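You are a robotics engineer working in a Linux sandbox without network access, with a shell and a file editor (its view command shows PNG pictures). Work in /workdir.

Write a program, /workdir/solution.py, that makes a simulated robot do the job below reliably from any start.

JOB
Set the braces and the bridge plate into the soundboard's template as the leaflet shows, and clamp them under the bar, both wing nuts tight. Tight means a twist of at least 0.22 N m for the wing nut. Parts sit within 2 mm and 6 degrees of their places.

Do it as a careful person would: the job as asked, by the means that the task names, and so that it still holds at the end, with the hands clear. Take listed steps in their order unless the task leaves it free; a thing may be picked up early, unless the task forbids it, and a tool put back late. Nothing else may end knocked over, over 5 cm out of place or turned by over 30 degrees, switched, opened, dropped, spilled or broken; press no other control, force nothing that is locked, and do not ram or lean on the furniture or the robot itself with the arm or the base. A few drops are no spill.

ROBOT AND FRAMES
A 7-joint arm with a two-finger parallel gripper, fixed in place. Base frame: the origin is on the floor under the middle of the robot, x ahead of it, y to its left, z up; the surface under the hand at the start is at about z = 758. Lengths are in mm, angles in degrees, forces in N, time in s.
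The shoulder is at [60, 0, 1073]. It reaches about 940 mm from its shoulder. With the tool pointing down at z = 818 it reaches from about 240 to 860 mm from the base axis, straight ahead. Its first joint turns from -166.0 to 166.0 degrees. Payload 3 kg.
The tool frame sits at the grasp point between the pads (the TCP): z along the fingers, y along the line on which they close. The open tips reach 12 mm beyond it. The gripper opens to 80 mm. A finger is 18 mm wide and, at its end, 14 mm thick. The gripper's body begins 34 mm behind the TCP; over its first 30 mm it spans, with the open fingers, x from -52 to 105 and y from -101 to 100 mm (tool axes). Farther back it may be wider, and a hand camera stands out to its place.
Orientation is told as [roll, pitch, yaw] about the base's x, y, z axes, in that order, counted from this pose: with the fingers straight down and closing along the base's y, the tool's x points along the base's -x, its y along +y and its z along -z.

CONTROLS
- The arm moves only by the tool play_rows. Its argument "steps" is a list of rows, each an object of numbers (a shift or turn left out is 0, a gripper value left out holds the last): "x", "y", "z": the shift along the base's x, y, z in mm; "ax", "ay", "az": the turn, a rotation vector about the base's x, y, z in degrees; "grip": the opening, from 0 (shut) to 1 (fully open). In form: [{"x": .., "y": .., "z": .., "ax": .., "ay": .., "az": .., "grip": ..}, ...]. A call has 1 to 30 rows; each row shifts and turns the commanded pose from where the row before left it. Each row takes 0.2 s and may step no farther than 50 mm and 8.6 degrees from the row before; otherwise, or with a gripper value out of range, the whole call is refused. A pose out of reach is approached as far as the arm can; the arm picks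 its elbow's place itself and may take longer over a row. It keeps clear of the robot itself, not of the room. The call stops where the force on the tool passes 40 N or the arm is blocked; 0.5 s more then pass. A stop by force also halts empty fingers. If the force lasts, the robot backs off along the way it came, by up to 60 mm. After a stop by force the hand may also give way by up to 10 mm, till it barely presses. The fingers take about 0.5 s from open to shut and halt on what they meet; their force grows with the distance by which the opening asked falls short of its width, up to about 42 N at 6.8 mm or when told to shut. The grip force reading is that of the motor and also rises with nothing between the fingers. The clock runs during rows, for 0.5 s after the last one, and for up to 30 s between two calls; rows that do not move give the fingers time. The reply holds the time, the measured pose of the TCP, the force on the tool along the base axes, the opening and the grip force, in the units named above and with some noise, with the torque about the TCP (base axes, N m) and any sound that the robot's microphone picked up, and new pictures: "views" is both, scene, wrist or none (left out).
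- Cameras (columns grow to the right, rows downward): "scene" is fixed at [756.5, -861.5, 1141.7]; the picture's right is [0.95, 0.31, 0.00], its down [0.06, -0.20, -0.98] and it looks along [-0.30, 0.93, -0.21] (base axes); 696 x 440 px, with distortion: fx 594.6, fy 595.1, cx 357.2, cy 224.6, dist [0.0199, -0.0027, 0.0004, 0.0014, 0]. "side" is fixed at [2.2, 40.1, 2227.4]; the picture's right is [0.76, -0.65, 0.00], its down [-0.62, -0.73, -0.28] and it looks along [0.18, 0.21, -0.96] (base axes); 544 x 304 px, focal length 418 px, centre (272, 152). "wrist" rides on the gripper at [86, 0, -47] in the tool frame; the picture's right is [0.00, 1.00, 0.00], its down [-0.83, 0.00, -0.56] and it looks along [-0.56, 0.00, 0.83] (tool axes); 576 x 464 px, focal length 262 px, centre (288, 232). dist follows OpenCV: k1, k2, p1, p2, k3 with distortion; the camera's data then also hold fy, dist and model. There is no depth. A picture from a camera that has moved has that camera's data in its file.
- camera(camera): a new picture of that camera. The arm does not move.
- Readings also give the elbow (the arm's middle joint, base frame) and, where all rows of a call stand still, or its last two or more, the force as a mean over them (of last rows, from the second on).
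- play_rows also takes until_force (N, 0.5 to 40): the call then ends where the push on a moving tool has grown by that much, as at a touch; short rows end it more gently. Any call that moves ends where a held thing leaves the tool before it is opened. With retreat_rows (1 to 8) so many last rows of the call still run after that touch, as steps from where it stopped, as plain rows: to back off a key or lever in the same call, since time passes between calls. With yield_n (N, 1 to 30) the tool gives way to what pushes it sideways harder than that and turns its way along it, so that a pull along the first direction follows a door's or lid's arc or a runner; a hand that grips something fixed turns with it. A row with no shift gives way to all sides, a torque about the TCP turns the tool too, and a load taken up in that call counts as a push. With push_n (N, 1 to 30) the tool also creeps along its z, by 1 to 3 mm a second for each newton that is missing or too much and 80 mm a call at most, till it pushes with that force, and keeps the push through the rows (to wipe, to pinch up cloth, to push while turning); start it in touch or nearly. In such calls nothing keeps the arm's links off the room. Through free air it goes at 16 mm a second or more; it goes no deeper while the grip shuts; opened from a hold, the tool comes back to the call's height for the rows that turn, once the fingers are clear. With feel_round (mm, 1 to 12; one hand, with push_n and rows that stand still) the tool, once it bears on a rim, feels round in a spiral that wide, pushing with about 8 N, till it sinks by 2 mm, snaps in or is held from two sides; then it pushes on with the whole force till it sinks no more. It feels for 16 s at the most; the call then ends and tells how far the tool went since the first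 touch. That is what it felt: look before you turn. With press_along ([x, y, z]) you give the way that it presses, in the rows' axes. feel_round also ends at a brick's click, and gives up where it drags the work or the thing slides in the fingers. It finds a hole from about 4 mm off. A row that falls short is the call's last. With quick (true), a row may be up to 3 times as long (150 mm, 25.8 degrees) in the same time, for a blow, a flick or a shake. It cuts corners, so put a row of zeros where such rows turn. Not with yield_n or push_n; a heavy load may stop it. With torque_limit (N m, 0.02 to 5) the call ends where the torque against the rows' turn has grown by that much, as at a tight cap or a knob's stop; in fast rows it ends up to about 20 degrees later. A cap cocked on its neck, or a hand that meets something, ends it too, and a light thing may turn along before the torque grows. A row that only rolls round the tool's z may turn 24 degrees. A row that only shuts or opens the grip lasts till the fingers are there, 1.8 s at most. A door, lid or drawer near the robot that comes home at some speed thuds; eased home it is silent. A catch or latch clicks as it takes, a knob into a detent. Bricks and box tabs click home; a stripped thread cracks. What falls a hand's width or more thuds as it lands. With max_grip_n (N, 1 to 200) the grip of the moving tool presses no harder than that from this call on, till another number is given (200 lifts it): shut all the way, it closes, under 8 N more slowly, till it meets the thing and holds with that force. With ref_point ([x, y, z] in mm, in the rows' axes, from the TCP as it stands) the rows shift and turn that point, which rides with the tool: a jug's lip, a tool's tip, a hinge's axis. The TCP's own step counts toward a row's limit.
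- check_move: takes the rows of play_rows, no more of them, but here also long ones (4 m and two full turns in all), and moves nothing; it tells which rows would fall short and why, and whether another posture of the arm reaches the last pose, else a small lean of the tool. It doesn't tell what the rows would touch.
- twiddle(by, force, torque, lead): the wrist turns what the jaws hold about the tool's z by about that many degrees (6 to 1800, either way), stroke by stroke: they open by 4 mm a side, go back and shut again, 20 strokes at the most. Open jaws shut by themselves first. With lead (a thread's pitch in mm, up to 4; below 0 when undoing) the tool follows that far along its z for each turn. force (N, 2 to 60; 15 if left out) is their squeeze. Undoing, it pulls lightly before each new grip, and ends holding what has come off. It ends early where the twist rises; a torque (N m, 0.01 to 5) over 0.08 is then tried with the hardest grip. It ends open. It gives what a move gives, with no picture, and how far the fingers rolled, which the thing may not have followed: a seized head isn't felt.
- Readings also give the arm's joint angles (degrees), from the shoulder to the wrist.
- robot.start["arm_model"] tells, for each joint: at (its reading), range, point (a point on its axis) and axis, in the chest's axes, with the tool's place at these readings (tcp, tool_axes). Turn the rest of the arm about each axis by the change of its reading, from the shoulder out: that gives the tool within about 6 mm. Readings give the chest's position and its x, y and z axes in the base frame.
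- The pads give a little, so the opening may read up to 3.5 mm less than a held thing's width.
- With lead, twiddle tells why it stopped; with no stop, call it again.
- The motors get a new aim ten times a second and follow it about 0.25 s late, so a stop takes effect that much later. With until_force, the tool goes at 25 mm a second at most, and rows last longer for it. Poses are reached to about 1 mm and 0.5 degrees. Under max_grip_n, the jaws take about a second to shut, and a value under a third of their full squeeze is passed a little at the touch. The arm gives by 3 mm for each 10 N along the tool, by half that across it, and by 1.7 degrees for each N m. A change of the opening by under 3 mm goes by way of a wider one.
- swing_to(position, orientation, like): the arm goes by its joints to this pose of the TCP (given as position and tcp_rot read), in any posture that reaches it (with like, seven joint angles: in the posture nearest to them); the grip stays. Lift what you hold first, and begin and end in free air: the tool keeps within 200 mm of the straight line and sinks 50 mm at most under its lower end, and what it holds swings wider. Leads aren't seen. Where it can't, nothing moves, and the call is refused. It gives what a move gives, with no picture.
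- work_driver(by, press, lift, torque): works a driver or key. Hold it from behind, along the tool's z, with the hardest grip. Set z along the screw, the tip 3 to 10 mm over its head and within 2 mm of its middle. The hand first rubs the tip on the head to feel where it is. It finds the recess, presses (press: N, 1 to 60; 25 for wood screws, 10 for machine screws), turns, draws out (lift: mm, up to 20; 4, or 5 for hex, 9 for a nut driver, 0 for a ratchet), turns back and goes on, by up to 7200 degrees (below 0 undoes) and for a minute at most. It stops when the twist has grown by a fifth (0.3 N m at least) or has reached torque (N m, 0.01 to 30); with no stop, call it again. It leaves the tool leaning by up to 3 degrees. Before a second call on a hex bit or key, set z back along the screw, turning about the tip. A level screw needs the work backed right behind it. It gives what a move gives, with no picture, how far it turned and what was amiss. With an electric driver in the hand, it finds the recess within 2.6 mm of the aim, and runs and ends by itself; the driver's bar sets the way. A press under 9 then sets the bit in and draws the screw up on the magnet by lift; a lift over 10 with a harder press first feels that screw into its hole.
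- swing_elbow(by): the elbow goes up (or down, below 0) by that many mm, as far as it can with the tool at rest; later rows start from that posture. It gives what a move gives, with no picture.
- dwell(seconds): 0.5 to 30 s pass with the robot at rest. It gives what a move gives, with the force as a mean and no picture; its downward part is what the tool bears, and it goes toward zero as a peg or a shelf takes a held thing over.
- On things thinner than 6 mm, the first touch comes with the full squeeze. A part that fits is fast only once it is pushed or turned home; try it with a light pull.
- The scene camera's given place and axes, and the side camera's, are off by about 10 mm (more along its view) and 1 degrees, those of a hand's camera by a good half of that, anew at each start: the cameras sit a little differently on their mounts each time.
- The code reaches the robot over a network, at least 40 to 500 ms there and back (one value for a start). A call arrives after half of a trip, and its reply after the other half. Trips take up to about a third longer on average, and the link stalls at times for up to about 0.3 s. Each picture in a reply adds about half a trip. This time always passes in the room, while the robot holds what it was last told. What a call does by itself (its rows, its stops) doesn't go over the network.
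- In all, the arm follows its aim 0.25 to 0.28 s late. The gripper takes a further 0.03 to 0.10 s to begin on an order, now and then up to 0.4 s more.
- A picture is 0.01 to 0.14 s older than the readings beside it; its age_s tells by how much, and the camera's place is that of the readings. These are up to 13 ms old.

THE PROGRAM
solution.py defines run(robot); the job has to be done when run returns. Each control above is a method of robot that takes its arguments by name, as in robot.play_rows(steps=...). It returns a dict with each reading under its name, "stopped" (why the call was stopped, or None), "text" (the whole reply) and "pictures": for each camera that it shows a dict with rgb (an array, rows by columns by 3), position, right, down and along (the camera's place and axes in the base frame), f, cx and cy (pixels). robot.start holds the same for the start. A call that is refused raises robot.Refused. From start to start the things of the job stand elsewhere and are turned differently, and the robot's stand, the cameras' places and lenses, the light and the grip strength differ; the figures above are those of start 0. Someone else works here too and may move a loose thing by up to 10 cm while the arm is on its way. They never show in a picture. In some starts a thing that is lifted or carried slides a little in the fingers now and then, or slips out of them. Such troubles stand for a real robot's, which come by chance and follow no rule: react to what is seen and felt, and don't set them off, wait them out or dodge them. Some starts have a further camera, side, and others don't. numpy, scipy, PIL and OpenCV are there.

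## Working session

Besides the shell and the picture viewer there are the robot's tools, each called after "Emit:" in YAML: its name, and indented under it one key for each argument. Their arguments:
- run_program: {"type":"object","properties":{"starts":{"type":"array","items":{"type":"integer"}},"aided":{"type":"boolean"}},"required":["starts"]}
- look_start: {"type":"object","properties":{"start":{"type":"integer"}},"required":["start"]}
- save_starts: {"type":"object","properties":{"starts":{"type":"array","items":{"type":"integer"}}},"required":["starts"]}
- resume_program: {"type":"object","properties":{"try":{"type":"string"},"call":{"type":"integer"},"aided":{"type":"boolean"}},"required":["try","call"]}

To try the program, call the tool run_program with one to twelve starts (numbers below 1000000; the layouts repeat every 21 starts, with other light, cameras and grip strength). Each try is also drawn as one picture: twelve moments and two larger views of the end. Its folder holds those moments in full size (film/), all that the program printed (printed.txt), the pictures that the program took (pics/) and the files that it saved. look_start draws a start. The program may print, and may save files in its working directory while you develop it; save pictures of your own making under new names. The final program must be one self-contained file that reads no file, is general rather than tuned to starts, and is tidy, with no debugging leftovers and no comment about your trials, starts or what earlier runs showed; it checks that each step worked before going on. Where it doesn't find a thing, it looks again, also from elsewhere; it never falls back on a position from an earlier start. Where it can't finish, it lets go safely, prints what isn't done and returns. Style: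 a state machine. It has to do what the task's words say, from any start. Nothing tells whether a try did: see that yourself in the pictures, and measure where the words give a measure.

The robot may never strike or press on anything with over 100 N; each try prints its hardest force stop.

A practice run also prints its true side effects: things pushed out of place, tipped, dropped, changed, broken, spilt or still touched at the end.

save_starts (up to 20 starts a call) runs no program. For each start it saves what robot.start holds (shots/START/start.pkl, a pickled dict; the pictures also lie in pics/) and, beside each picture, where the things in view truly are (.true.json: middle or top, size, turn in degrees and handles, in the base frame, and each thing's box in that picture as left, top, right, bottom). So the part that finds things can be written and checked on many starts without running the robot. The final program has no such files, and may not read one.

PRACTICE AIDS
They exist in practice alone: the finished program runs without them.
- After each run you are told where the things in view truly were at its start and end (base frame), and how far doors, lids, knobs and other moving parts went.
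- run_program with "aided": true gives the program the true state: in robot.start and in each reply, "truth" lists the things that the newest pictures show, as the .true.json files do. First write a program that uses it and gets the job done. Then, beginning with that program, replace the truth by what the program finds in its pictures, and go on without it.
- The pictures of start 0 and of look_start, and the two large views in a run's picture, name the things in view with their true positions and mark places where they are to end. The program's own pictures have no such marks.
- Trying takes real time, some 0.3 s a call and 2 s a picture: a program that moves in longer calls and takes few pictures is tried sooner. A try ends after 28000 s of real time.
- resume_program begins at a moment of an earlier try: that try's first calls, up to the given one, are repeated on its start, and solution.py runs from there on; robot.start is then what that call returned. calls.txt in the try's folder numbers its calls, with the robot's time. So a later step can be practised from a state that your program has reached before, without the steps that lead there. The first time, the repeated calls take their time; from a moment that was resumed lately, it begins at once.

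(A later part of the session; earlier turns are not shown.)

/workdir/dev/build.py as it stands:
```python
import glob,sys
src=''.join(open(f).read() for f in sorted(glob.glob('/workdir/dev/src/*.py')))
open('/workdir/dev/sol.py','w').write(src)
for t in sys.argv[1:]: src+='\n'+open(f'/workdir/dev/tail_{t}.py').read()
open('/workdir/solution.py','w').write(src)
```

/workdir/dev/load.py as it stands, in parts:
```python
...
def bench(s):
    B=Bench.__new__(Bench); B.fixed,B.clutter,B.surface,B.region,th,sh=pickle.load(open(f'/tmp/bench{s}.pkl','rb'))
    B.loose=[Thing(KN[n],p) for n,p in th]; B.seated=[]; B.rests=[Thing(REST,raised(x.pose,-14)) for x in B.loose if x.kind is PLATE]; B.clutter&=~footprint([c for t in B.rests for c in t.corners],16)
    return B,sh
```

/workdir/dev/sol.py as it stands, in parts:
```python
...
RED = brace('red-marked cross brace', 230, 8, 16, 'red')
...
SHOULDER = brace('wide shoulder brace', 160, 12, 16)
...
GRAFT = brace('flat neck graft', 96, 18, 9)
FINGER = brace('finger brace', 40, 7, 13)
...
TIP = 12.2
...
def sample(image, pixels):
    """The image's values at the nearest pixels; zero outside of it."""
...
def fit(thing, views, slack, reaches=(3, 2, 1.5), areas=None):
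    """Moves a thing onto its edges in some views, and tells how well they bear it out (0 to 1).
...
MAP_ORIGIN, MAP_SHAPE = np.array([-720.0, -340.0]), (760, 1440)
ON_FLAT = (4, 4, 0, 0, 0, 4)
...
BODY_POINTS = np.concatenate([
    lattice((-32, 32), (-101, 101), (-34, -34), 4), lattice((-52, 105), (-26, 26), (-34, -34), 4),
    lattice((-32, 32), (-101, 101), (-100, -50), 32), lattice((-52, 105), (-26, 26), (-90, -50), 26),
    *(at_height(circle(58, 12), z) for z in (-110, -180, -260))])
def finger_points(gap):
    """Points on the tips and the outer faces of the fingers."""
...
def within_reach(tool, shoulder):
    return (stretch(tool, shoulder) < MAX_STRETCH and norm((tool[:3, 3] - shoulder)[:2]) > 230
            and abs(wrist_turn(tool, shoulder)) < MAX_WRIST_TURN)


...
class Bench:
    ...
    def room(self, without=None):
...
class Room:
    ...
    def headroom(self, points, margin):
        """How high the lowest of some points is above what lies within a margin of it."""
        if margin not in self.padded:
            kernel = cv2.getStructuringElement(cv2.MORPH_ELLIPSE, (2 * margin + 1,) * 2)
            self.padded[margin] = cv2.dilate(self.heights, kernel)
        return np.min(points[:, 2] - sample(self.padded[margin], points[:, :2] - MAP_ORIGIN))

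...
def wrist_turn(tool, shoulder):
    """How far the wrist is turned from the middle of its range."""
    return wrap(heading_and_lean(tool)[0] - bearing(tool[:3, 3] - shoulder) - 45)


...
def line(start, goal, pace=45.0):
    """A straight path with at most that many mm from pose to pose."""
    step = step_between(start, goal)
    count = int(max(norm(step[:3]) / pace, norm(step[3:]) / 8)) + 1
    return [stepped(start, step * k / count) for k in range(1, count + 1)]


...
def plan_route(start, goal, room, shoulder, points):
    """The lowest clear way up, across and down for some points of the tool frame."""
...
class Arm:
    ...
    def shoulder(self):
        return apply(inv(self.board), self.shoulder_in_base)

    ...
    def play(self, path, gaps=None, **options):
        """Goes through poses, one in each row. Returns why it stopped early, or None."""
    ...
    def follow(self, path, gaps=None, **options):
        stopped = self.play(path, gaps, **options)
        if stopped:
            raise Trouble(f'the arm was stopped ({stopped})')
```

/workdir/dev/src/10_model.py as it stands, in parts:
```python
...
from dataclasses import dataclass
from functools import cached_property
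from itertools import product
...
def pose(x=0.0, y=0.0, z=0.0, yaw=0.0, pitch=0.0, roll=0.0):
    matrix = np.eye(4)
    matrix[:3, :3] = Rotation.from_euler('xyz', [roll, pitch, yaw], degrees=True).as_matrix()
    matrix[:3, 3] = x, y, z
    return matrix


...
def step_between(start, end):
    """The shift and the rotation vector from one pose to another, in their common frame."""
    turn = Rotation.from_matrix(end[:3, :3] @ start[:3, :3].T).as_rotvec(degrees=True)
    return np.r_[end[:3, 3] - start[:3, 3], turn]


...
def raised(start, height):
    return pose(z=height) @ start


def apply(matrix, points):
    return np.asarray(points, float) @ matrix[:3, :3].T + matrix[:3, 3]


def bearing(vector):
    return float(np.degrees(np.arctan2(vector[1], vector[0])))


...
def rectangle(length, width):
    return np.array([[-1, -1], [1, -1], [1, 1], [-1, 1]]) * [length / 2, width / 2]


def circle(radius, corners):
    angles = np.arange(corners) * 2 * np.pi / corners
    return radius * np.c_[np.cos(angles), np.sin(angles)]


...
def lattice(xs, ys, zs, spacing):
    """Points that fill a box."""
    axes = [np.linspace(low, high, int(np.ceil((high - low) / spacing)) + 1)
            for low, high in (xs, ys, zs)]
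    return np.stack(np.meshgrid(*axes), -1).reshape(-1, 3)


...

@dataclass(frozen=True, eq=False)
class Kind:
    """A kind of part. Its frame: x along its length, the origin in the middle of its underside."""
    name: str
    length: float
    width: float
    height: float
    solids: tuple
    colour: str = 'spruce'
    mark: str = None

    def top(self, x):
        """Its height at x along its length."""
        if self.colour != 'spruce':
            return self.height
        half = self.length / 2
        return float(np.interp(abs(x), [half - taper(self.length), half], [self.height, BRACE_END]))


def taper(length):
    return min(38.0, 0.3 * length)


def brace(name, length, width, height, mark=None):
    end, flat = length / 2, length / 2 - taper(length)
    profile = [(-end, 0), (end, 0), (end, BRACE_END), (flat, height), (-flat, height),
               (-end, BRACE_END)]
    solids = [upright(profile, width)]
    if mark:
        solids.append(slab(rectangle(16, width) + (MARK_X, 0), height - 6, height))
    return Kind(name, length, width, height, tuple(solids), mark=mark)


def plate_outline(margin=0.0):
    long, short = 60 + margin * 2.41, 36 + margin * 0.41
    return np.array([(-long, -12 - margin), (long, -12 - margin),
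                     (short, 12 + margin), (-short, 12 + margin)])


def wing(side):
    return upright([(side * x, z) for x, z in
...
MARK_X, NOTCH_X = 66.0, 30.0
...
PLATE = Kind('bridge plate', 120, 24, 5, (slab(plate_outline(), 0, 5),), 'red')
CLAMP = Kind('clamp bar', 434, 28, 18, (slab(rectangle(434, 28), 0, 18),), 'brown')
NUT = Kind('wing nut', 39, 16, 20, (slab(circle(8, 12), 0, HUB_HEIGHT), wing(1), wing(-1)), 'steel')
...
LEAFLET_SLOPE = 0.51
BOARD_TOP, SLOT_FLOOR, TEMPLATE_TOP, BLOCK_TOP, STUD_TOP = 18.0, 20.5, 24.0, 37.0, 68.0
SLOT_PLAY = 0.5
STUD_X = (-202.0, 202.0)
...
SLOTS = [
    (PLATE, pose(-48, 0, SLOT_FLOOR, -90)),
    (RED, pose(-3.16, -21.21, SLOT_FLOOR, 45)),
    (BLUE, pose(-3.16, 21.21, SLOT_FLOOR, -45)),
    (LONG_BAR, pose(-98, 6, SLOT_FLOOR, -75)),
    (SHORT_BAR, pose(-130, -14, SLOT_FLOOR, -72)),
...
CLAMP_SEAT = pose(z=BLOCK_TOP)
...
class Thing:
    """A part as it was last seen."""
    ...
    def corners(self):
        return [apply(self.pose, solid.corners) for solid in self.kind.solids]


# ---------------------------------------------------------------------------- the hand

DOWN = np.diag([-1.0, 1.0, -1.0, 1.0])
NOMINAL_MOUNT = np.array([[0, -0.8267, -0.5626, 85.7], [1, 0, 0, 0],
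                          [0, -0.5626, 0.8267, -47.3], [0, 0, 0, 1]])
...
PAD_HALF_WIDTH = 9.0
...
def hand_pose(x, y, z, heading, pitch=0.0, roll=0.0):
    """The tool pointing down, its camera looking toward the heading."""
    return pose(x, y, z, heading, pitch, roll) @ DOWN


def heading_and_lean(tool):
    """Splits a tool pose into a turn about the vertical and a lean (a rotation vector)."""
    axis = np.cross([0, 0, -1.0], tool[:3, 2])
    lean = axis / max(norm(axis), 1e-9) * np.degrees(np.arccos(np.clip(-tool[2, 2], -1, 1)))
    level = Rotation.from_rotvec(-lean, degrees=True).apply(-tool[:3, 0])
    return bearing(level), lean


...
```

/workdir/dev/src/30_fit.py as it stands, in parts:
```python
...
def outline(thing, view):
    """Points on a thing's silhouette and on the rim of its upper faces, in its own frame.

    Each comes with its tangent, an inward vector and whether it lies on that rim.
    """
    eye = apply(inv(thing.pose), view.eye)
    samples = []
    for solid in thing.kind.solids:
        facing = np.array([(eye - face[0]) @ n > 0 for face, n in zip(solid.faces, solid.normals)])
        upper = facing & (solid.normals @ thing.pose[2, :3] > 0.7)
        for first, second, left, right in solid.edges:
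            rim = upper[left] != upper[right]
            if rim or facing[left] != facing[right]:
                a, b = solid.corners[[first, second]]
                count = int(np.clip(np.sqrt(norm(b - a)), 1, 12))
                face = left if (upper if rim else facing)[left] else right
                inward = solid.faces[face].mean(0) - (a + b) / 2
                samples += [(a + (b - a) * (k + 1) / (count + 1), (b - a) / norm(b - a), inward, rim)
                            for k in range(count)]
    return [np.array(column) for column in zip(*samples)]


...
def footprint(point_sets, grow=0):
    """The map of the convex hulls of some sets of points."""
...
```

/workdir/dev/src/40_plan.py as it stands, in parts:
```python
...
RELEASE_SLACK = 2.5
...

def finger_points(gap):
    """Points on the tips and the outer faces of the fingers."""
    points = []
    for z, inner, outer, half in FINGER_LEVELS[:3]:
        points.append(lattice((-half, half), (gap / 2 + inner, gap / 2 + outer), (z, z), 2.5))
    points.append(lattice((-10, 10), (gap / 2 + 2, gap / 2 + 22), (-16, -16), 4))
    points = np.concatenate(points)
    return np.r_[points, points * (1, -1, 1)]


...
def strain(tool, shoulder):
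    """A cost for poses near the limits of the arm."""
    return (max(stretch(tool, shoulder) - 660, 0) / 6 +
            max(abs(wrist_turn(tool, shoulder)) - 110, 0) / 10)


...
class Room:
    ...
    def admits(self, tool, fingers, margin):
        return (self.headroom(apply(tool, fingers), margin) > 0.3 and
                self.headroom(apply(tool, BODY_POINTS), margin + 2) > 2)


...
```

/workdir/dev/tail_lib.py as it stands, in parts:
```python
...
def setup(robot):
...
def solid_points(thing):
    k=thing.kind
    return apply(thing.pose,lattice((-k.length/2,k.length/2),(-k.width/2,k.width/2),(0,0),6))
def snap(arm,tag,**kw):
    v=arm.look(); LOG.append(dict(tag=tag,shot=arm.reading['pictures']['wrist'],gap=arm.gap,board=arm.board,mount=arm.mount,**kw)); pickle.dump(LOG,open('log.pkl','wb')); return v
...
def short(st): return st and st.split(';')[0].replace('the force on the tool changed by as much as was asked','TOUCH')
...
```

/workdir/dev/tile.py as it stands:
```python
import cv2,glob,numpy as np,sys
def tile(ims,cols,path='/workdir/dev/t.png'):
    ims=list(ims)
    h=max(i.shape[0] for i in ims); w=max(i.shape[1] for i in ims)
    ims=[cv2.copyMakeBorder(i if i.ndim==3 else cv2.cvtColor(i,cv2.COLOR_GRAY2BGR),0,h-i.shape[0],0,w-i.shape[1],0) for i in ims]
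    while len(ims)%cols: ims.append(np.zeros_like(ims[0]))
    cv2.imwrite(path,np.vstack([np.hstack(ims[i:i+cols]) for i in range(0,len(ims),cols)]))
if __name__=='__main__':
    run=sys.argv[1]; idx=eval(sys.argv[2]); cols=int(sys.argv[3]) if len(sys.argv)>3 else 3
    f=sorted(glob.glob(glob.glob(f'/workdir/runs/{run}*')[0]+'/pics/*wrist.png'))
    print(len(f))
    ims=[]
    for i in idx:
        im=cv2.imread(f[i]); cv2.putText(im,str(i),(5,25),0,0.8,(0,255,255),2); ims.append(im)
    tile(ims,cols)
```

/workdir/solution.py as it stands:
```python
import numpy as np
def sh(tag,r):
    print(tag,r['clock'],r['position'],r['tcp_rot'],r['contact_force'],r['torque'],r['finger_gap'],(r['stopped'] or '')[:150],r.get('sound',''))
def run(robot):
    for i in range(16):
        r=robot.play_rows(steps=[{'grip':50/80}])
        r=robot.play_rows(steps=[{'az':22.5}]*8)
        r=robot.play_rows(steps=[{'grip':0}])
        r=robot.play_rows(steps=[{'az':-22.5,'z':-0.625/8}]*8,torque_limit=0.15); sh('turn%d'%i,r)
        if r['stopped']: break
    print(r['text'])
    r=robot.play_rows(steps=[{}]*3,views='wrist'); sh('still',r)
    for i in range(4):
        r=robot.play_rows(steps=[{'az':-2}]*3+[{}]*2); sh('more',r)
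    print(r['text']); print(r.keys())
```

```bash
cd /workdir
ls /tmp/bench*.pkl | wc -l; cat dev/a.py dev/b.py; python3 dev/build.py; time python3 dev/b.py $(seq 0 20) 2>&1 | grep -i -E "none|no grasp" | cut -c1-200
```

```text
21
from load import *
import time
WANT=[k for k,_ in SLOTS]+[CLAMP,NUT,NUT]
for s in map(int,sys.argv[1:]):
    d,vs=load(s); vs=vs[-12:]
    t=time.time(); B=Bench(vs); B.update(vs,WANT); th=B.loose
    tr=truth(s,d['board'])
    print(s,f'{time.time()-t:.1f}s n',len(th),'min',min((round(float(x.support),2),x.kind.name) for x in th),'false',max([(round(float(sc),2),x.kind.name) for sc,x in find_things.all if not any(norm(x.pose[:2,3]-y.pose[:2,3])<y.kind.length/2+5 for y in th)],default=None))
    for n,p,y,size in tr:
        if n not in KN: continue
        x=min([x for x in th if x.kind.name==n],key=lambda x:norm(x.pose[:2,3]-p[:2]),default=None)
        if x is None or norm(x.pose[:2,3]-p[:2])>10: print('   MISSING',n,p.round(0)); continue
        e=x.pose[:2,3]-p[:2]; ey=wrap(2*(bearing(x.pose[:3,0])-y-(90 if x.kind is PLATE else 0)))/2
        if norm(e)>2.2 or abs(ey)>3: print('   ',n,p[:2].round(0),e.round(1),round(ey,1),round(x.support,2))
    pickle.dump((B.fixed,B.clutter,B.surface,B.region,[(x.kind.name,x.pose) for x in th],d['shoulder']),open(f'/tmp/bench{s}.pkl','wb'))
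from load import *
import time
for s in map(int,sys.argv[1:]):
    B,sh=bench(s); out=[]; t=time.time()
    for kind,seat in SLOTS+[(CLAMP,CLAMP_SEAT)]+[(NUT,pose(x,0,STUD_TOP)) for x in STUD_X]:
        seats=[seat] if kind.mark or kind is PLATE else [seat@pose(yaw=a) for a in (range(0,360,45) if kind is NUT else (0,180))]
        c=[(plan_grasp(x,seats,B.room(x),sh),x) for x in B.loose if x.kind is kind]
        g,x=min(c,key=lambda p:p[0].cost if p[0] else 1e9)
        B.loose.remove(x)
        if kind is not NUT: B.seated.append(Thing(kind,seat))
        desc=f'{kind.name[:9]}@{x.pose[0,3]:.0f},{x.pose[1,3]:.0f},{bearing(x.pose[:3,0]):.0f} r{norm((x.pose[:3,3]-sh)[:2]):.0f}'
        if g is None: out.append('NONE '+desc)
        elif g.cost>12: 
            hd,lean=heading_and_lean(g.hold); out.append(f'{desc} c{g.cost:.0f} x{g.hold[0,3]:.0f} p{norm(lean):.0f} slack{(g.gap-kind.width)/2}')
    print(s,f'{time.time()-t:.0f}s','; '.join(out))
0 3s NONE bridge pl@307,86,21 r586; long tone@-411,104,69 r819 c13 x-38 p16 slack6.0
1 2s NONE bridge pl@354,166,-37 r776; NONE finger br@241,-111,-69 r478
2 3s NONE bridge pl@306,182,-8 r760; red-marke@-247,16,-91 r714 c15 x90 p0 slack2.0; NONE finger br@203,196,53 r762
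3 2s NONE bridge pl@372,-0,-4 r659; NONE long tone@-459,49,90 r820; NONE flat neck@242,-96,-82 r518
4 3s NONE bridge pl@323,12,14 r631
5 3s NONE bridge pl@373,-44,3 r492
6 3s NONE bridge pl@360,135,26 r745
7 4s NONE bridge pl@317,74,8 r768; NONE long tone@-487,48,68 r845; wing nut@334,126,10 r823 c16 x-5 p24 slack4.0; NONE wing nut@251,-5,113 r671
8 3s NONE bridge pl@317,40,-11 r608; wide shou@-384,103,61 r807 c14 x-37 p8 slack6.0
9 3s NONE bridge pl@338,120,10 r710; NONE finger br@238,40,72 r591; NONE finger br@191,204,52 r723
10 4s NONE bridge pl@312,62,7 r666; short ton@358,243,24 r850 c16 x-30 p24 slack4.0; finger br@371,180,-10 r799 c13 x-3 p16 slack6.0; NONE wing nut@289,-19,86 r584
11 6s NONE bridge pl@335,65,0 r683; NONE long tone@-483,-114,79 r714; wing nut@350,204,126 r818 c13 x-5 p24 slack6.0
12 3s NONE bridge pl@320,29,5 r618
13 5s NONE bridge pl@303,69,6 r695; long tone@-471,-14,56 r780 c14 x35 p0 slack4.0; finger br@281,226,-71 r837 c14 x5 p24 slack6.0
14 4s NONE bridge pl@349,26,-28 r701; long tone@-244,21,87 r745 c18 x-60 p0 slack2.0; NONE flat neck@338,140,-23 r806; wing nut@253,55,59 r703 c13 x2 p8 slack2.0
15 4s NONE bridge pl@339,105,16 r614; NONE blue-mark@-491,-38,-84 r790; long tone@-411,122,69 r832 c20 x-55 p24 slack6.0
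16 6s NONE bridge pl@359,69,1 r694; long tone@-478,62,58 r771 c22 x45 p0 slack2.0; finger br@245,-0,-54 r581 c16 x8 p16 slack2.0
17 2s NONE bridge pl@358,45,9 r672
18 3s NONE bridge pl@334,100,9 r651; NONE long tone@-502,-31,-89 r789
19 3s NONE bridge pl@313,41,6 r691; NONE finger br@374,180,-12 r843; NONE wide shou@-484,38,57 r793
20 3s NONE bridge pl@326,25,6 r677; red-marke@-464,-103,97 r819 c13 x-102 p8 slack4.0; blue-mark@-277,-11,91 r760 c13 x67 p16 slack6.0; NONE short ton@307,116,17 r762; NONE wing nut@249,-95,68 r543
real	1m17.071s
user	0m55.787s
sys	0m15.928s
```

```bash
cd /workdir; (python3 dev/a.py $(seq 0 2 20) > /tmp/a0.txt 2>&1 &) ; python3 dev/a.py $(seq 1 2 19) > /tmp/a1.txt 2>&1; sleep 20; cat /tmp/a0.txt /tmp/a1.txt | cut -c1-150
cat > dev/d.py <<'EOF'
from load import *
cases=[(1,241,-111),(2,203,196),(3,-459,49),(3,242,-96),(7,-487,48),(7,251,-5),(9,238,40),(9,191,204),(10,289,-19),(11,-483,-114),(14,338,140),(15,-491,-38),(18,-502,-31),(19,374,180),(19,-484,38),(20,307,116),(20,249,-95),(14,-244,21),(16,245,0),(16,-478,62)]
ims=[]
for s,x,y in cases:
    B,sh=bench(s); h=B.room().heights
    im=cv2.applyColorMap(np.clip(np.sqrt(h)*28,0,255).astype(np.uint8),cv2.COLORMAP_VIRIDIS)
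    c=np.array([x,y])-MAP_ORIGIN; d=(sh[:2]-[x,y]); d/=norm(d)
    cv2.arrowedLine(im,tuple((c+d*90).astype(int).tolist()),tuple((c+d*130).astype(int).tolist()),(255,255,255),1)
    cv2.circle(im,tuple(c.astype(int).tolist()),2,(0,0,255),-1)
    M=np.array([[1,0,150-c[0]],[0,-1,150+c[1]]],float); im=cv2.warpAffine(im,M,(300,300))
    cv2.putText(im,f'{s} r{norm(sh[:2]-[x,y]):.0f}',(3,15),0,0.5,(255,255,255),1); cv2.rectangle(im,(0,0),(299,299),(255,255,255)); ims.append(im)
tile(ims,5)
EOF
python3 dev/d.py
```

```text
0 13.0s n 14 min (0.65, 'wing nut') false (0.12, 'finger brace')
2 10.1s n 14 min (0.43, 'bridge plate') false (0.13, 'flat neck graft')
4 10.2s n 14 min (0.85, 'finger brace') false (0.07, 'long tone bar')
6 9.7s n 14 min (0.58, 'bridge plate') false (0.13, 'wide shoulder brace')
8 12.3s n 14 min (0.65, 'clamp bar') false (0.48, 'wing nut')
10 11.5s n 14 min (0.84, 'clamp bar') false (0.13, 'flat neck graft')
12 9.9s n 14 min (0.6, 'bridge plate') false (0.05, 'flat neck graft')
14 11.7s n 14 min (0.77, 'bridge plate') false (0.42, 'wing nut')
16 13.4s n 14 min (0.69, 'bridge plate') false (0.36, 'wing nut')
18 11.5s n 14 min (0.81, 'red-marked cross brace') false (0.59, 'wing nut')
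20 13.0s n 14 min (0.81, 'bridge plate') false (0.06, 'finger brace')
1 14.0s n 14 min (0.88, 'bridge plate') false (0.59, 'wing nut')
3 9.7s n 14 min (0.86, 'finger brace') false (0.36, 'wing nut')
5 10.1s n 14 min (0.37, 'bridge plate') false (0.3, 'wing nut')
7 10.4s n 14 min (0.57, 'bridge plate') false (0.34, 'wing nut')
9 11.4s n 14 min (0.66, 'finger brace') false (0.1, 'finger brace')
11 9.0s n 14 min (0.84, 'red-marked cross brace') false (0.59, 'wing nut')
13 12.3s n 14 min (0.59, 'bridge plate') false (0.06, 'flat neck graft')
15 11.0s n 14 min (0.67, 'bridge plate') false (0.4, 'wing nut')
17 10.1s n 14 min (0.51, 'bridge plate') false (0.44, 'wing nut')
19 11.6s n 14 min (0.8, 'bridge plate') false (0.06, 'short tone bar')
```

View /workdir/dev/t.png

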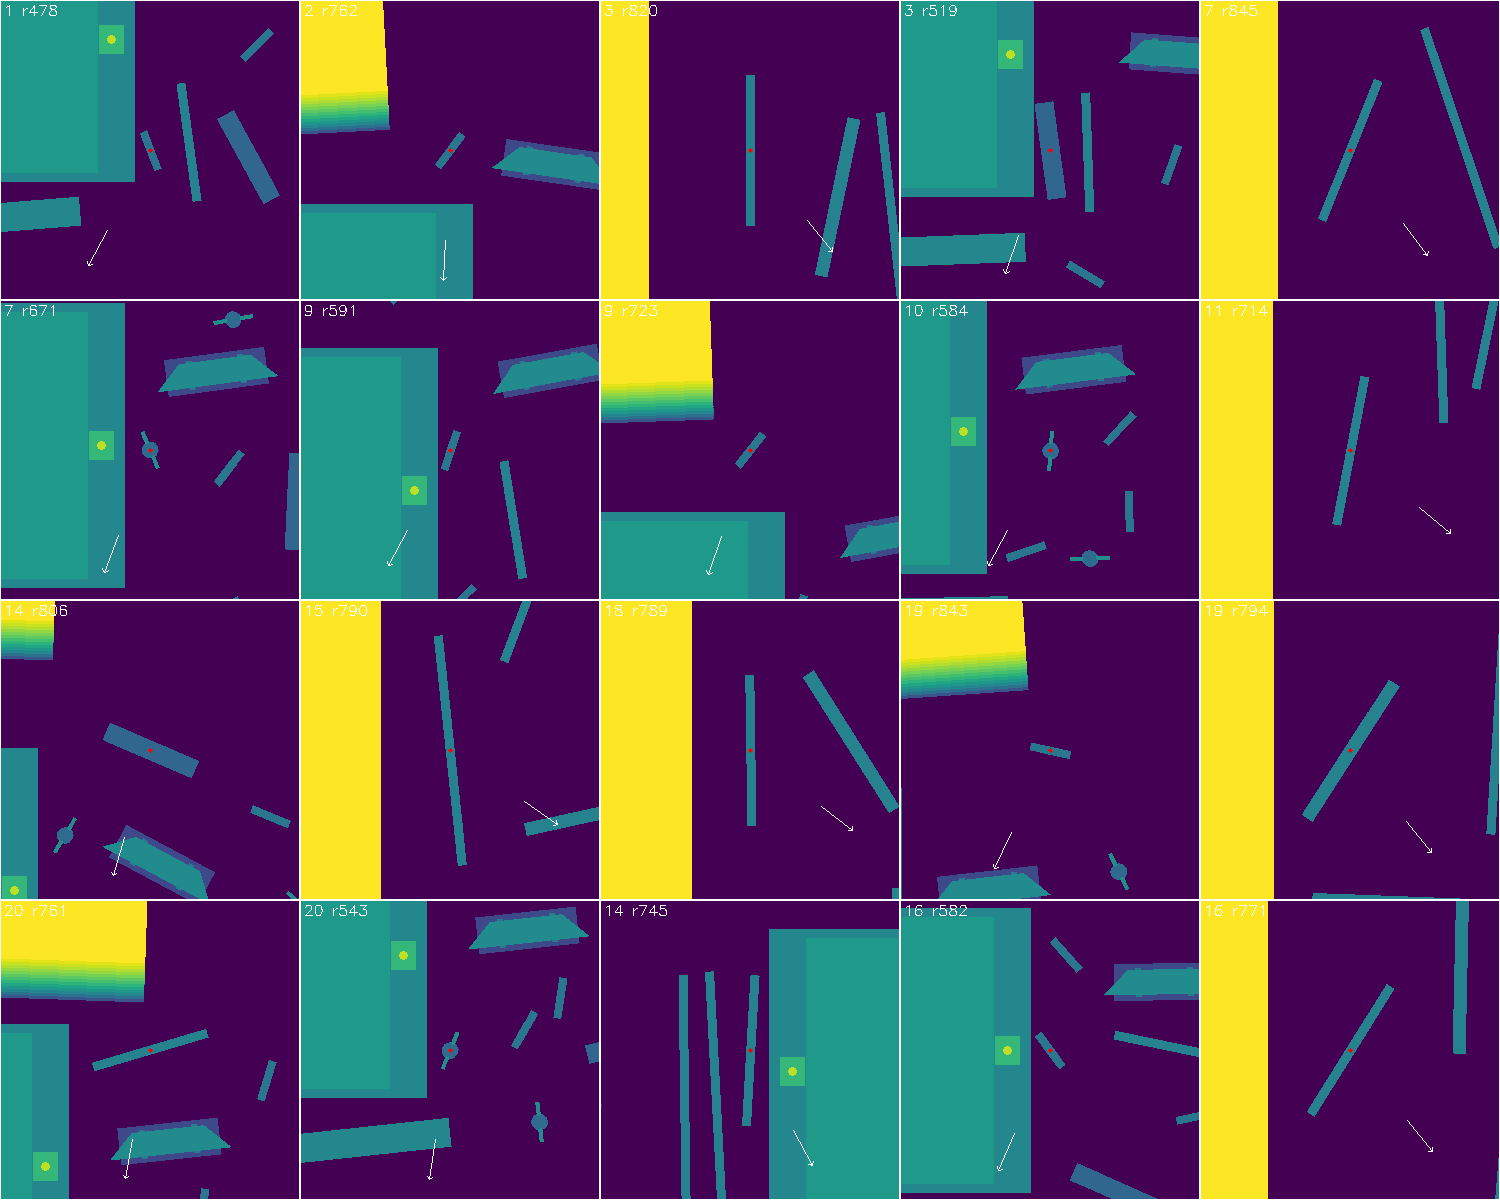

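```bash
cd /workdir; cat > dev/tail_x4.py <<'EOF'

def run(robot):
    arm,B=setup(robot)
    pts=np.r_[finger_points(60),BODY_POINTS]
    fingers=[x for x in B.loose if x.kind is FINGER]
    fingers.sort(key=lambda x:norm(x.pose[:2,3]-arm.shoulder[:2]))
    tests=[([x for x in B.loose if x.kind is SHOULDER][0],0,(0,1)),(fingers[0],0,(0,1)),(fingers[1],90,(0,1)),(fingers[2],90,(0.9,0.43)),([x for x in B.loose if x.kind is GRAFT][0],90,(0,1)),([x for x in B.loose if x.kind is RED][0],90,(0,1))]
    for x,hd,d in tests:
        k=x.kind
        tool=min((x.pose@hand_pose(0,0,k.height+TIP,hd+a) for a in (0,180)),key=lambda t:abs(wrist_turn(t,arm.shoulder)))
        if not within_reach(tool,arm.shoulder): print('far',k.name); continue
        room=B.room(x); d=np.r_[d,0]
        sgn=max((1,-1),key=lambda s:min(room.headroom(solid_points(Thing(k,x.pose@pose(*(s*d*r)))),3) for r in (10,20,30)))
        arm.follow(plan_route(arm.aim,raised(tool,30),B.room(),arm.shoulder,pts),[0])
        st=arm.play(line(arm.aim,raised(tool,3),10)+line(raised(tool,3),raised(tool,-4),1),until_force=2)
        print('==',k.name,hd,d,short(st),step_between(tool,arm.tool)[:3],arm.force)
        for i in range(2):
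            move=x.pose[:3,:3]@(sgn*d*12)
            st=arm.play(line(arm.aim,pose(*move)@arm.aim,3),push_n=4)
            print('  drag',short(st),x.pose[:3,:3].T@step_between(tool,arm.tool)[:3],x.pose[:3,:3].T@arm.force)
        snap(arm,'dragged')
        arm.follow(line(arm.aim,raised(arm.aim,45),15),[None,60])
        v=snap(arm,'after')
        y,sup=fit(Thing(k,x.pose@pose(*sgn*d*24)),[v],ON_FLAT,(8,5,3,1.5)); print('  after',step_between(np.eye(4),inv(x.pose)@y.pose),round(sup,2)); x.pose=y.pose
EOF
python3 dev/build.py lib x4
```

```text
(no output)
```

Emit:
run_program:
  starts: [12]

```text
start 12: the program ran to its end; ended at 141 s after 66 calls; force stops 0; side effects: none; picture: runs/014_start12/film.png
truly, at the start (base frame, mm): red-marked cross brace middle [132.0, 551.0, 748.0], turned 41.0 degrees; blue-marked cross brace middle [177.0, 662.0, 748.0], turned 45.0 degrees; wide shoulder brace middle [10.0, 609.0, 748.0], turned -94.0 degrees; long tone bar middle [127.0, 777.0, 748.0], turned 101.0 degrees; short tone bar middle [529.0, 153.0, 748.0], turned 42.0 degrees; finger brace middle [454.0, 82.0, 746.0], turned 52.0 degrees; finger brace middle [735.0, 225.0, 746.0], turned 94.0 degrees; finger brace middle [538.0, 20.0, 746.0], turned -157.0 degrees; finger brace middle [781.0, 114.0, 746.0], turned 130.0 degrees; flat neck graft middle [545.0, 106.0, 744.0], turned 28.0 degrees; bridge plate middle [639.0, 214.0, 756.0], turned 50.0 degrees; clamp bar middle [279.0, 263.0, 749.0], turned -46.0 degrees; wing nut middle [575.0, -24.0, 750.0], turned -93.0 degrees; wing nut middle [696.0, 305.0, 750.0], turned 45.0 degrees; bridge plate rest middle [639.0, 214.0, 747.0], turned -40.0 degrees
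truly, at the end (base frame, mm): red-marked cross brace middle [116.0, 569.0, 748.0], turned 40.0 degrees; blue-marked cross brace middle [177.0, 662.0, 748.0], turned 45.0 degrees; wide shoulder brace middle [66.0, 682.0, 748.0], turned -87.0 degrees; long tone bar middle [127.0, 777.0, 748.0], turned 101.0 degrees; short tone bar middle [529.0, 153.0, 748.0], turned 42.0 degrees; finger brace middle [473.0, 66.0, 746.0], turned 52.0 degrees; finger brace middle [746.0, 205.0, 746.0], turned 94.0 degrees; finger brace middle [528.0, 41.0, 746.0], turned -157.0 degrees; finger brace middle [781.0, 114.0, 746.0], turned 130.0 degrees; flat neck graft middle [557.0, 85.0, 744.0], turned 28.0 degrees; bridge plate middle [639.0, 214.0, 756.0], turned 50.0 degrees; clamp bar middle [279.0, 263.0, 749.0], turned -46.0 degrees; wing nut middle [575.0, -24.0, 750.0], turned -93.0 degrees; wing nut middle [696.0, 305.0, 750.0], turned 45.0 degrees
== wide shoulder brace 0 [0 1 0] None [-0.28 -0.78 -5.02] [ 0.85 -0.    0.1 ]
  drag None [  0.26  11.9  -12.32] [ 0.12 -0.29  0.5 ]
  drag None [  0.06  22.21 -15.72] [ 0.68 -2.66  4.  ]
  after [ 0. 24.  0.  0.  0.  0.] 0.0
== finger brace 0 [0 1 0] stopped in row 5: TOUCH [1.77 1.21 0.55] [ 0.42 -0.28  0.1 ]
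  drag None [-1.38 13.39  0.55] [-0.13  0.16  5.1 ]
  drag None [-1.5  26.49  0.45] [-0.41  0.19  2.  ]
  after [-0.82 24.41  0.    0.    0.    0.7 ] 0.74
== finger brace 90 [0 1 0] stopped in row 7: TOUCH [-0.28 -0.25  0.18] [ 0.28  0.42 -0.1 ]
  drag None [-0.64 11.44  0.08] [ 1.52 -1.76  4.4 ]
  drag None [-1.34 24.3   0.18] [-0.19 -0.68  2.6 ]
  after [-0.28 23.4   0.    0.    0.    0.06] 0.87
== finger brace 90 [0.9  0.43 0.  ] stopped in row 6: TOUCH [0.06 0.75 0.08] [-0.5  -0.35  0.3 ]
  drag None [9.73 6.15 0.38] [-1.59 -1.3   3.5 ]
  drag None [20.89 11.34  0.08] [-0.69  0.15  4.3 ]
  after [21.16 10.91  0.    0.    0.    0.48] 0.87
== flat neck graft 90 [0 1 0] stopped in row 6: TOUCH [-0.33 -0.23  0.26] [ 0.14 -0.42  0.8 ]
  drag None [ -0.63 -11.6    0.36] [0.99 0.38 4.  ]
  drag None [ -0.52 -24.13   0.26] [-0.28  1.39  5.3 ]
  after [  0.77 -23.82   0.     0.     0.     0.32] 0.87
== red-marked cross brace 90 [0 1 0] stopped in row 6: TOUCH [-0.12  0.78  0.42] [ 0.49 -0.07  0.  ]
  drag None [ 1.06 12.05  0.32] [ 0.94 -1.2   3.6 ]
  drag None [ 0.06 24.1   0.12] [-1.97 -1.07  4.1 ]
  after [-0.3  24.35  0.    0.    0.    0.1 ] 0.79
```

```bash
cd /workdir
python3 - <<'EOF'
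import re
p='dev/src/40_plan.py'; s=open(p).read()
a=s.index('@dataclass\nclass Grasp')
s=s[:a]+'''@dataclass
class Grasp:
    """The tool's pose in the part's frame, the opening to come with, and where the part goes."""
    hold: np.ndarray
    gap: float
    seat: np.ndarray
    cost: float


@cache
def holds(kind):
    """Ways to grip a part by its flanks, the best first, with their costs."""
    offsets, tips, skews = (0,), (2,), (0,)
    if kind is NUT:
        skews = (0, -14, 14, -28, 28)
    elif kind is PLATE:
        offsets = (0, -8, 8)
    else:
        limit = 45 if kind is CLAMP else kind.length / 2 - 12
        offsets, tips = np.arange(-(limit // 5), limit // 5 + 1) * 5, (5.5, 10.5)
    ways = []
    for x, tip, skew, way, pitch in product(offsets, tips, skews, (1, -1), range(-32, 33, 8)):
        slant = abs(np.sin(np.radians(pitch)))
        depth = min(kind.top(x - 5), kind.top(x + 5)) - tip - 0.5 * PAD_HALF_WIDTH * slant
        if depth < 2.8 or kind.mark and abs(x - NOTCH_X) < 12:
            continue
        landmarks = [-way * kind.length / 2] + [MARK_X] * bool(kind.mark)
        unseen = kind is not CLAMP and not any(0 < way * (x - mark) < 85 for mark in landmarks)
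        cost = (abs(x) * (0.3 if kind is CLAMP else 0.06) + abs(pitch) / 4 + abs(skew) / 7 +
                max(8 - depth, 0) + 6 * unseen)
        tips_pose = hand_pose(x, 0, tip + PAD_HALF_WIDTH * slant, 90 - 90 * way + skew, pitch)
        ways.append((tips_pose @ pose(z=-TIP), cost))
    return sorted(ways, key=lambda pair: pair[1])


def plan_grasp(thing, seats, room, shoulder, limit=np.inf):
    """The best grasp under a cost that suits both where a part lies and one of its seats."""
    kind, best = thing.kind, None
    margins = {5: 0, 3: 2, 2: 6, 1: 14}
    closed = finger_points(kind.width + 2 * RELEASE_SLACK)
    for hold, cost in holds(kind):
        if cost >= limit:
            break
        tool = thing.pose @ hold
        if not within_reach(tool, shoulder):
            continue
        margin = next((m for m in margins
                       if room.admits(tool, finger_points(kind.width + 2 * m + 2), m)), None)
        for seat in seats if margin else ():
            there = raised(seat @ hold, 2 if kind is PLATE else 0)
            spare = next((m for m in margins if room.admits(there, closed, m)), None)
            if spare and within_reach(there, shoulder):
                total = (cost + margins[margin] + margins[spare] / 2 +
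                         strain(tool, shoulder) + strain(there, shoulder))
                if total < limit:
                    best, limit = Grasp(hold, kind.width + 2 * margin + 2, seat, total), total
    return best


@dataclass
class Slide:
    """The tool's pose on top of a part, in the part's frame, its opening, and the part's shift."""
    hold: np.ndarray
    gap: float
    shift: np.ndarray


@cache
def presses(kind):
    """Ways to press on a part with the fingertips, the best first.

    Each comes with the share of a slide that may go across the part without tipping it.
    """
    if kind is NUT:
        return [(hand_pose(0, 0, kind.height, heading, pitch) @ pose(z=-TIP), 1.0)
                for pitch in (0, -8, 8) for heading in (90, -90)]
    flat = max(kind.length / 2 - taper(kind.length) - 10, 0)
    ways = []
    for x, y, heading, pitch, roll in product(
            {0, -flat, flat}, (0, -4, 4, -8, 8), range(0, 360, 30), range(-30, 31, 10), range(-16, 17, 8)):
        leaning = bool(pitch or roll)
        if not (leaning and y):
            lowest = pose(8 * np.sign(pitch), 12 * np.sign(roll), -TIP)
            across = 1.2 * kind.width / kind.height if leaning else 1.0
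            cost = abs(x) / 20 + abs(y) / 2 + np.hypot(pitch, 1.5 * roll) / 2
            ways.append((cost, hand_pose(x, y, kind.height, heading, pitch, roll) @ lowest, across))
    return [way[1:] for way in sorted(ways, key=lambda way: way[0])]


def plan_slide(thing, room, floor, shoulder, merit):
    """A short slide over the floor (a map) to a place that has some merit, or None."""
    gap = 22 if thing.kind is NUT else 0
    fingers = finger_points(gap)

    def admitted(tool):
        return within_reach(tool, shoulder) and room.admits(tool, fingers, 3)

    ways = [way for way in presses(thing.kind) if admitted(thing.pose @ way[0])]
    open_directions = list(circle(1, 18))
    for distance in range(10, 131, 10):
        found = []
        for direction in list(open_directions):
            shift = pose(*direction * distance)
            moved = Thing(thing.kind, shift @ thing.pose)
            points = moved.underside
            if (room.headroom(points, min(distance // 10, 3)) < -1 or
                    not sample(floor, points[:, :2] - MAP_ORIGIN).all()):
                open_directions = [other for other in open_directions if other is not direction]
                continue
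            across = abs(direction @ thing.pose[:2, 1])
            hold = next((hold for hold, share in ways if across <= share and
                         all(admitted(pose(*direction * d) @ thing.pose @ hold)
                             for d in range(distance, 0, -10))), None)
            value = hold is not None and merit(moved)
            if value:
                found.append((value, Slide(hold, gap, shift)))
        if found:
            return max(found, key=lambda pair: pair[0])[1]
    return None


'''
s=s.replace('def finger_points(gap):','@cache\ndef finger_points(gap):')
open(p,'w').write(s)
p='dev/src/10_model.py'; s=open(p).read()
s=s.replace('from functools import cached_property','from functools import cache, cached_property')
s=s.replace('''        return [apply(self.pose, solid.corners) for solid in self.kind.solids]
''','''        return [apply(self.pose, solid.corners) for solid in self.kind.solids]

    @property
    def underside(self):
        x, y = self.kind.length / 2, self.kind.width / 2
        return apply(self.pose, lattice((-x, x), (-y, y), (0, 0), 4))
''')
s=s.replace('BLOCK_TOP, STUD_TOP = 18.0, 20.5, 24.0, 37.0, 68.0','BLOCK_TOP, STUD_TOP = 18.0, 20.5, 24.0, 36.2, 68.0')
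open(p,'w').write(s)
p='dev/src/30_fit.py'; s=open(p).read()
s=s.replace('count = int(np.clip(np.sqrt(norm(b - a)), 1, 12))','count = int(max(np.sqrt(norm(b - a)), norm(b - a) / 12))')
open(p,'w').write(s)
EOF
cat > dev/b.py <<'EOF'
from load import *
import time
for s in map(int,sys.argv[1:]):
    B,sh=bench(s); out=[]; t=time.time()
    for kind,seat in SLOTS+[(CLAMP,CLAMP_SEAT)]+[(NUT,pose(x,0,STUD_TOP)) for x in STUD_X]:
        seats=[seat] if kind.mark or kind is PLATE else [seat@pose(yaw=a) for a in (range(0,360,45) if kind is NUT else (0,180))]
        c=[(plan_grasp(x,seats,B.room(x),sh),x) for x in B.loose if x.kind is kind]
        g,x=min(c,key=lambda p:p[0].cost if p[0] else 1e9)
        desc=f'{kind.name[:9]}@{x.pose[0,3]:.0f},{x.pose[1,3]:.0f},{bearing(x.pose[:3,0]):.0f} r{norm((x.pose[:3,3]-sh)[:2]):.0f}'
        if g is None or g.cost>16:
            room=B.room(x); t0=time.time()
            def merit(m):
                g=plan_grasp(m,seats,room,sh,12); return g and 13-g.cost
            sl=plan_slide(x,room,B.surface|footprint(x.corners,3),sh,merit)
            if sl: 
                hd,lean=heading_and_lean(sl.hold); tool=x.pose@sl.hold
                low=apply(sl.hold,[(a,b,TIP) for a in (-8,8) for b in (-12,12)])[:,2].min()-kind.height
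                out.append(f'SLIDE {desc} c{g and round(g.cost)} by {sl.shift[:2,3].round()} hd{hd:.0f} lean{lean[:2].round()} low{low:.1f} {time.time()-t0:.0f}s')
            else: out.append(f'NONE {desc} c{g and round(g.cost)} {time.time()-t0:.0f}s')
        elif g.cost>12: 
            hd,lean=heading_and_lean(g.hold); out.append(f'{desc} c{g.cost:.0f} x{g.hold[0,3]:.0f} p{norm(lean):.0f} slack{(g.gap-kind.width)/2}')
        B.loose.remove(x)
        if kind is not NUT: B.seated.append(Thing(kind,seat))
    print(s,f'{time.time()-t:.0f}s','; '.join(out))
EOF
python3 dev/build.py; (python3 dev/b.py $(seq 0 2 20) > /tmp/b0.txt 2>&1 &) ; python3 dev/b.py $(seq 1 2 19) > /tmp/b1.txt 2>&1; sleep 5; sort -n /tmp/b0.txt /tmp/b1.txt | cut -c1-420
```

```text
0 5s long tone@-411,104,69 r819 c14 x-38 p16 slack6.0
1 7s SLIDE finger br@241,-111,-69 r478 cNone by [10.  0.] hd60 lean[0. 0.] low0.0 0s
2 12s SLIDE red-marke@-247,16,-91 r715 c21 by [-9. -3.] hd-90 lean[0. 0.] low0.0 5s; SLIDE finger br@203,196,53 r762 cNone by [ -3. -20.] hd60 lean[0. 0.] low0.0 1s
3 6s SLIDE long tone@-459,49,90 r820 cNone by [ 5. -9.] hd60 lean[ 9. -5.] low-0.0 1s; SLIDE flat neck@242,-96,-82 r518 cNone by [20.  0.] hd60 lean[0. 0.] low0.0 1s
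4 2s finger br@177,232,80 r817 c12 x-10 p24 slack6.0
5 2s 
6 3s 
7 10s NONE long tone@-487,48,68 r845 cNone 6s; wing nut@334,126,10 r823 c15 x-5 p24 slack4.0; wing nut@251,-5,113 r671 c16 x-4 p24 slack3.0
8 2s red-marke@-242,-20,-95 r623 c13 x90 p0 slack3.0; wide shou@-384,103,61 r807 c15 x-27 p8 slack6.0
9 6s SLIDE finger br@238,40,72 r591 cNone by [15. 13.] hd121 lean[ -5. -12.] low-0.0 0s; SLIDE finger br@191,204,52 r723 cNone by [ -3. -20.] hd30 lean[0. 0.] low0.0 3s
10 2s short ton@358,243,24 r850 c15 x-25 p24 slack6.0; finger br@371,180,-10 r799 c13 x-3 p16 slack6.0
11 25s SLIDE long tone@-483,-114,79 r714 cNone by [30.  0.] hd90 lean[0. 0.] low0.0 22s; wing nut@350,204,126 r818 c13 x-5 p24 slack6.0
12 2s 
13 2s long tone@-471,-14,56 r780 c15 x35 p0 slack4.0; finger br@281,226,-71 r837 c15 x5 p24 slack6.0
14 10s SLIDE long tone@-244,21,87 r745 c22 by [-9. -3.] hd90 lean[0. 0.] low0.0 4s; SLIDE flat neck@338,140,-23 r806 cNone by [ -5. -30.] hd60 lean[ 9. -5.] low-0.0 1s
15 21s SLIDE blue-mark@-491,-38,-84 r790 cNone by [30.  0.] hd-90 lean[0. 0.] low0.0 16s; SLIDE long tone@-411,122,69 r832 c21 by [  5. -30.] hd30 lean[ 10. -17.] low0.0 1s
16 8s SLIDE long tone@-478,62,58 r771 c25 by [ 9. -3.] hd120 lean[0. 0.] low0.0 6s; SLIDE finger br@245,-0,-54 r581 c21 by [ 9. -3.] hd60 lean[-17.  10.] low-0.0 0s
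17 1s 
18 23s SLIDE long tone@-502,-31,-89 r789 cNone by [ 47. -17.] hd-90 lean[0. 0.] low0.0 20s
19 13s SLIDE finger br@374,180,-12 r843 cNone by [-85. -31.] hd61 lean[21. -3.] low0.0 0s; SLIDE wide shou@-484,38,57 r793 cNone by [ 28. -10.] hd120 lean[0. 0.] low0.0 10s
20 22s red-marke@-464,-103,97 r819 c15 x-102 p8 slack4.0; blue-mark@-277,-11,91 r760 c14 x67 p16 slack6.0; SLIDE short ton@307,116,17 r762 cNone by [ -5. -30.] hd60 lean[0. 0.] low0.0 17s; SLIDE wing nut@249,-95,68 r543 c24 by [10.  0.] hd90 lean[0. 0.] low0.0 1s
```

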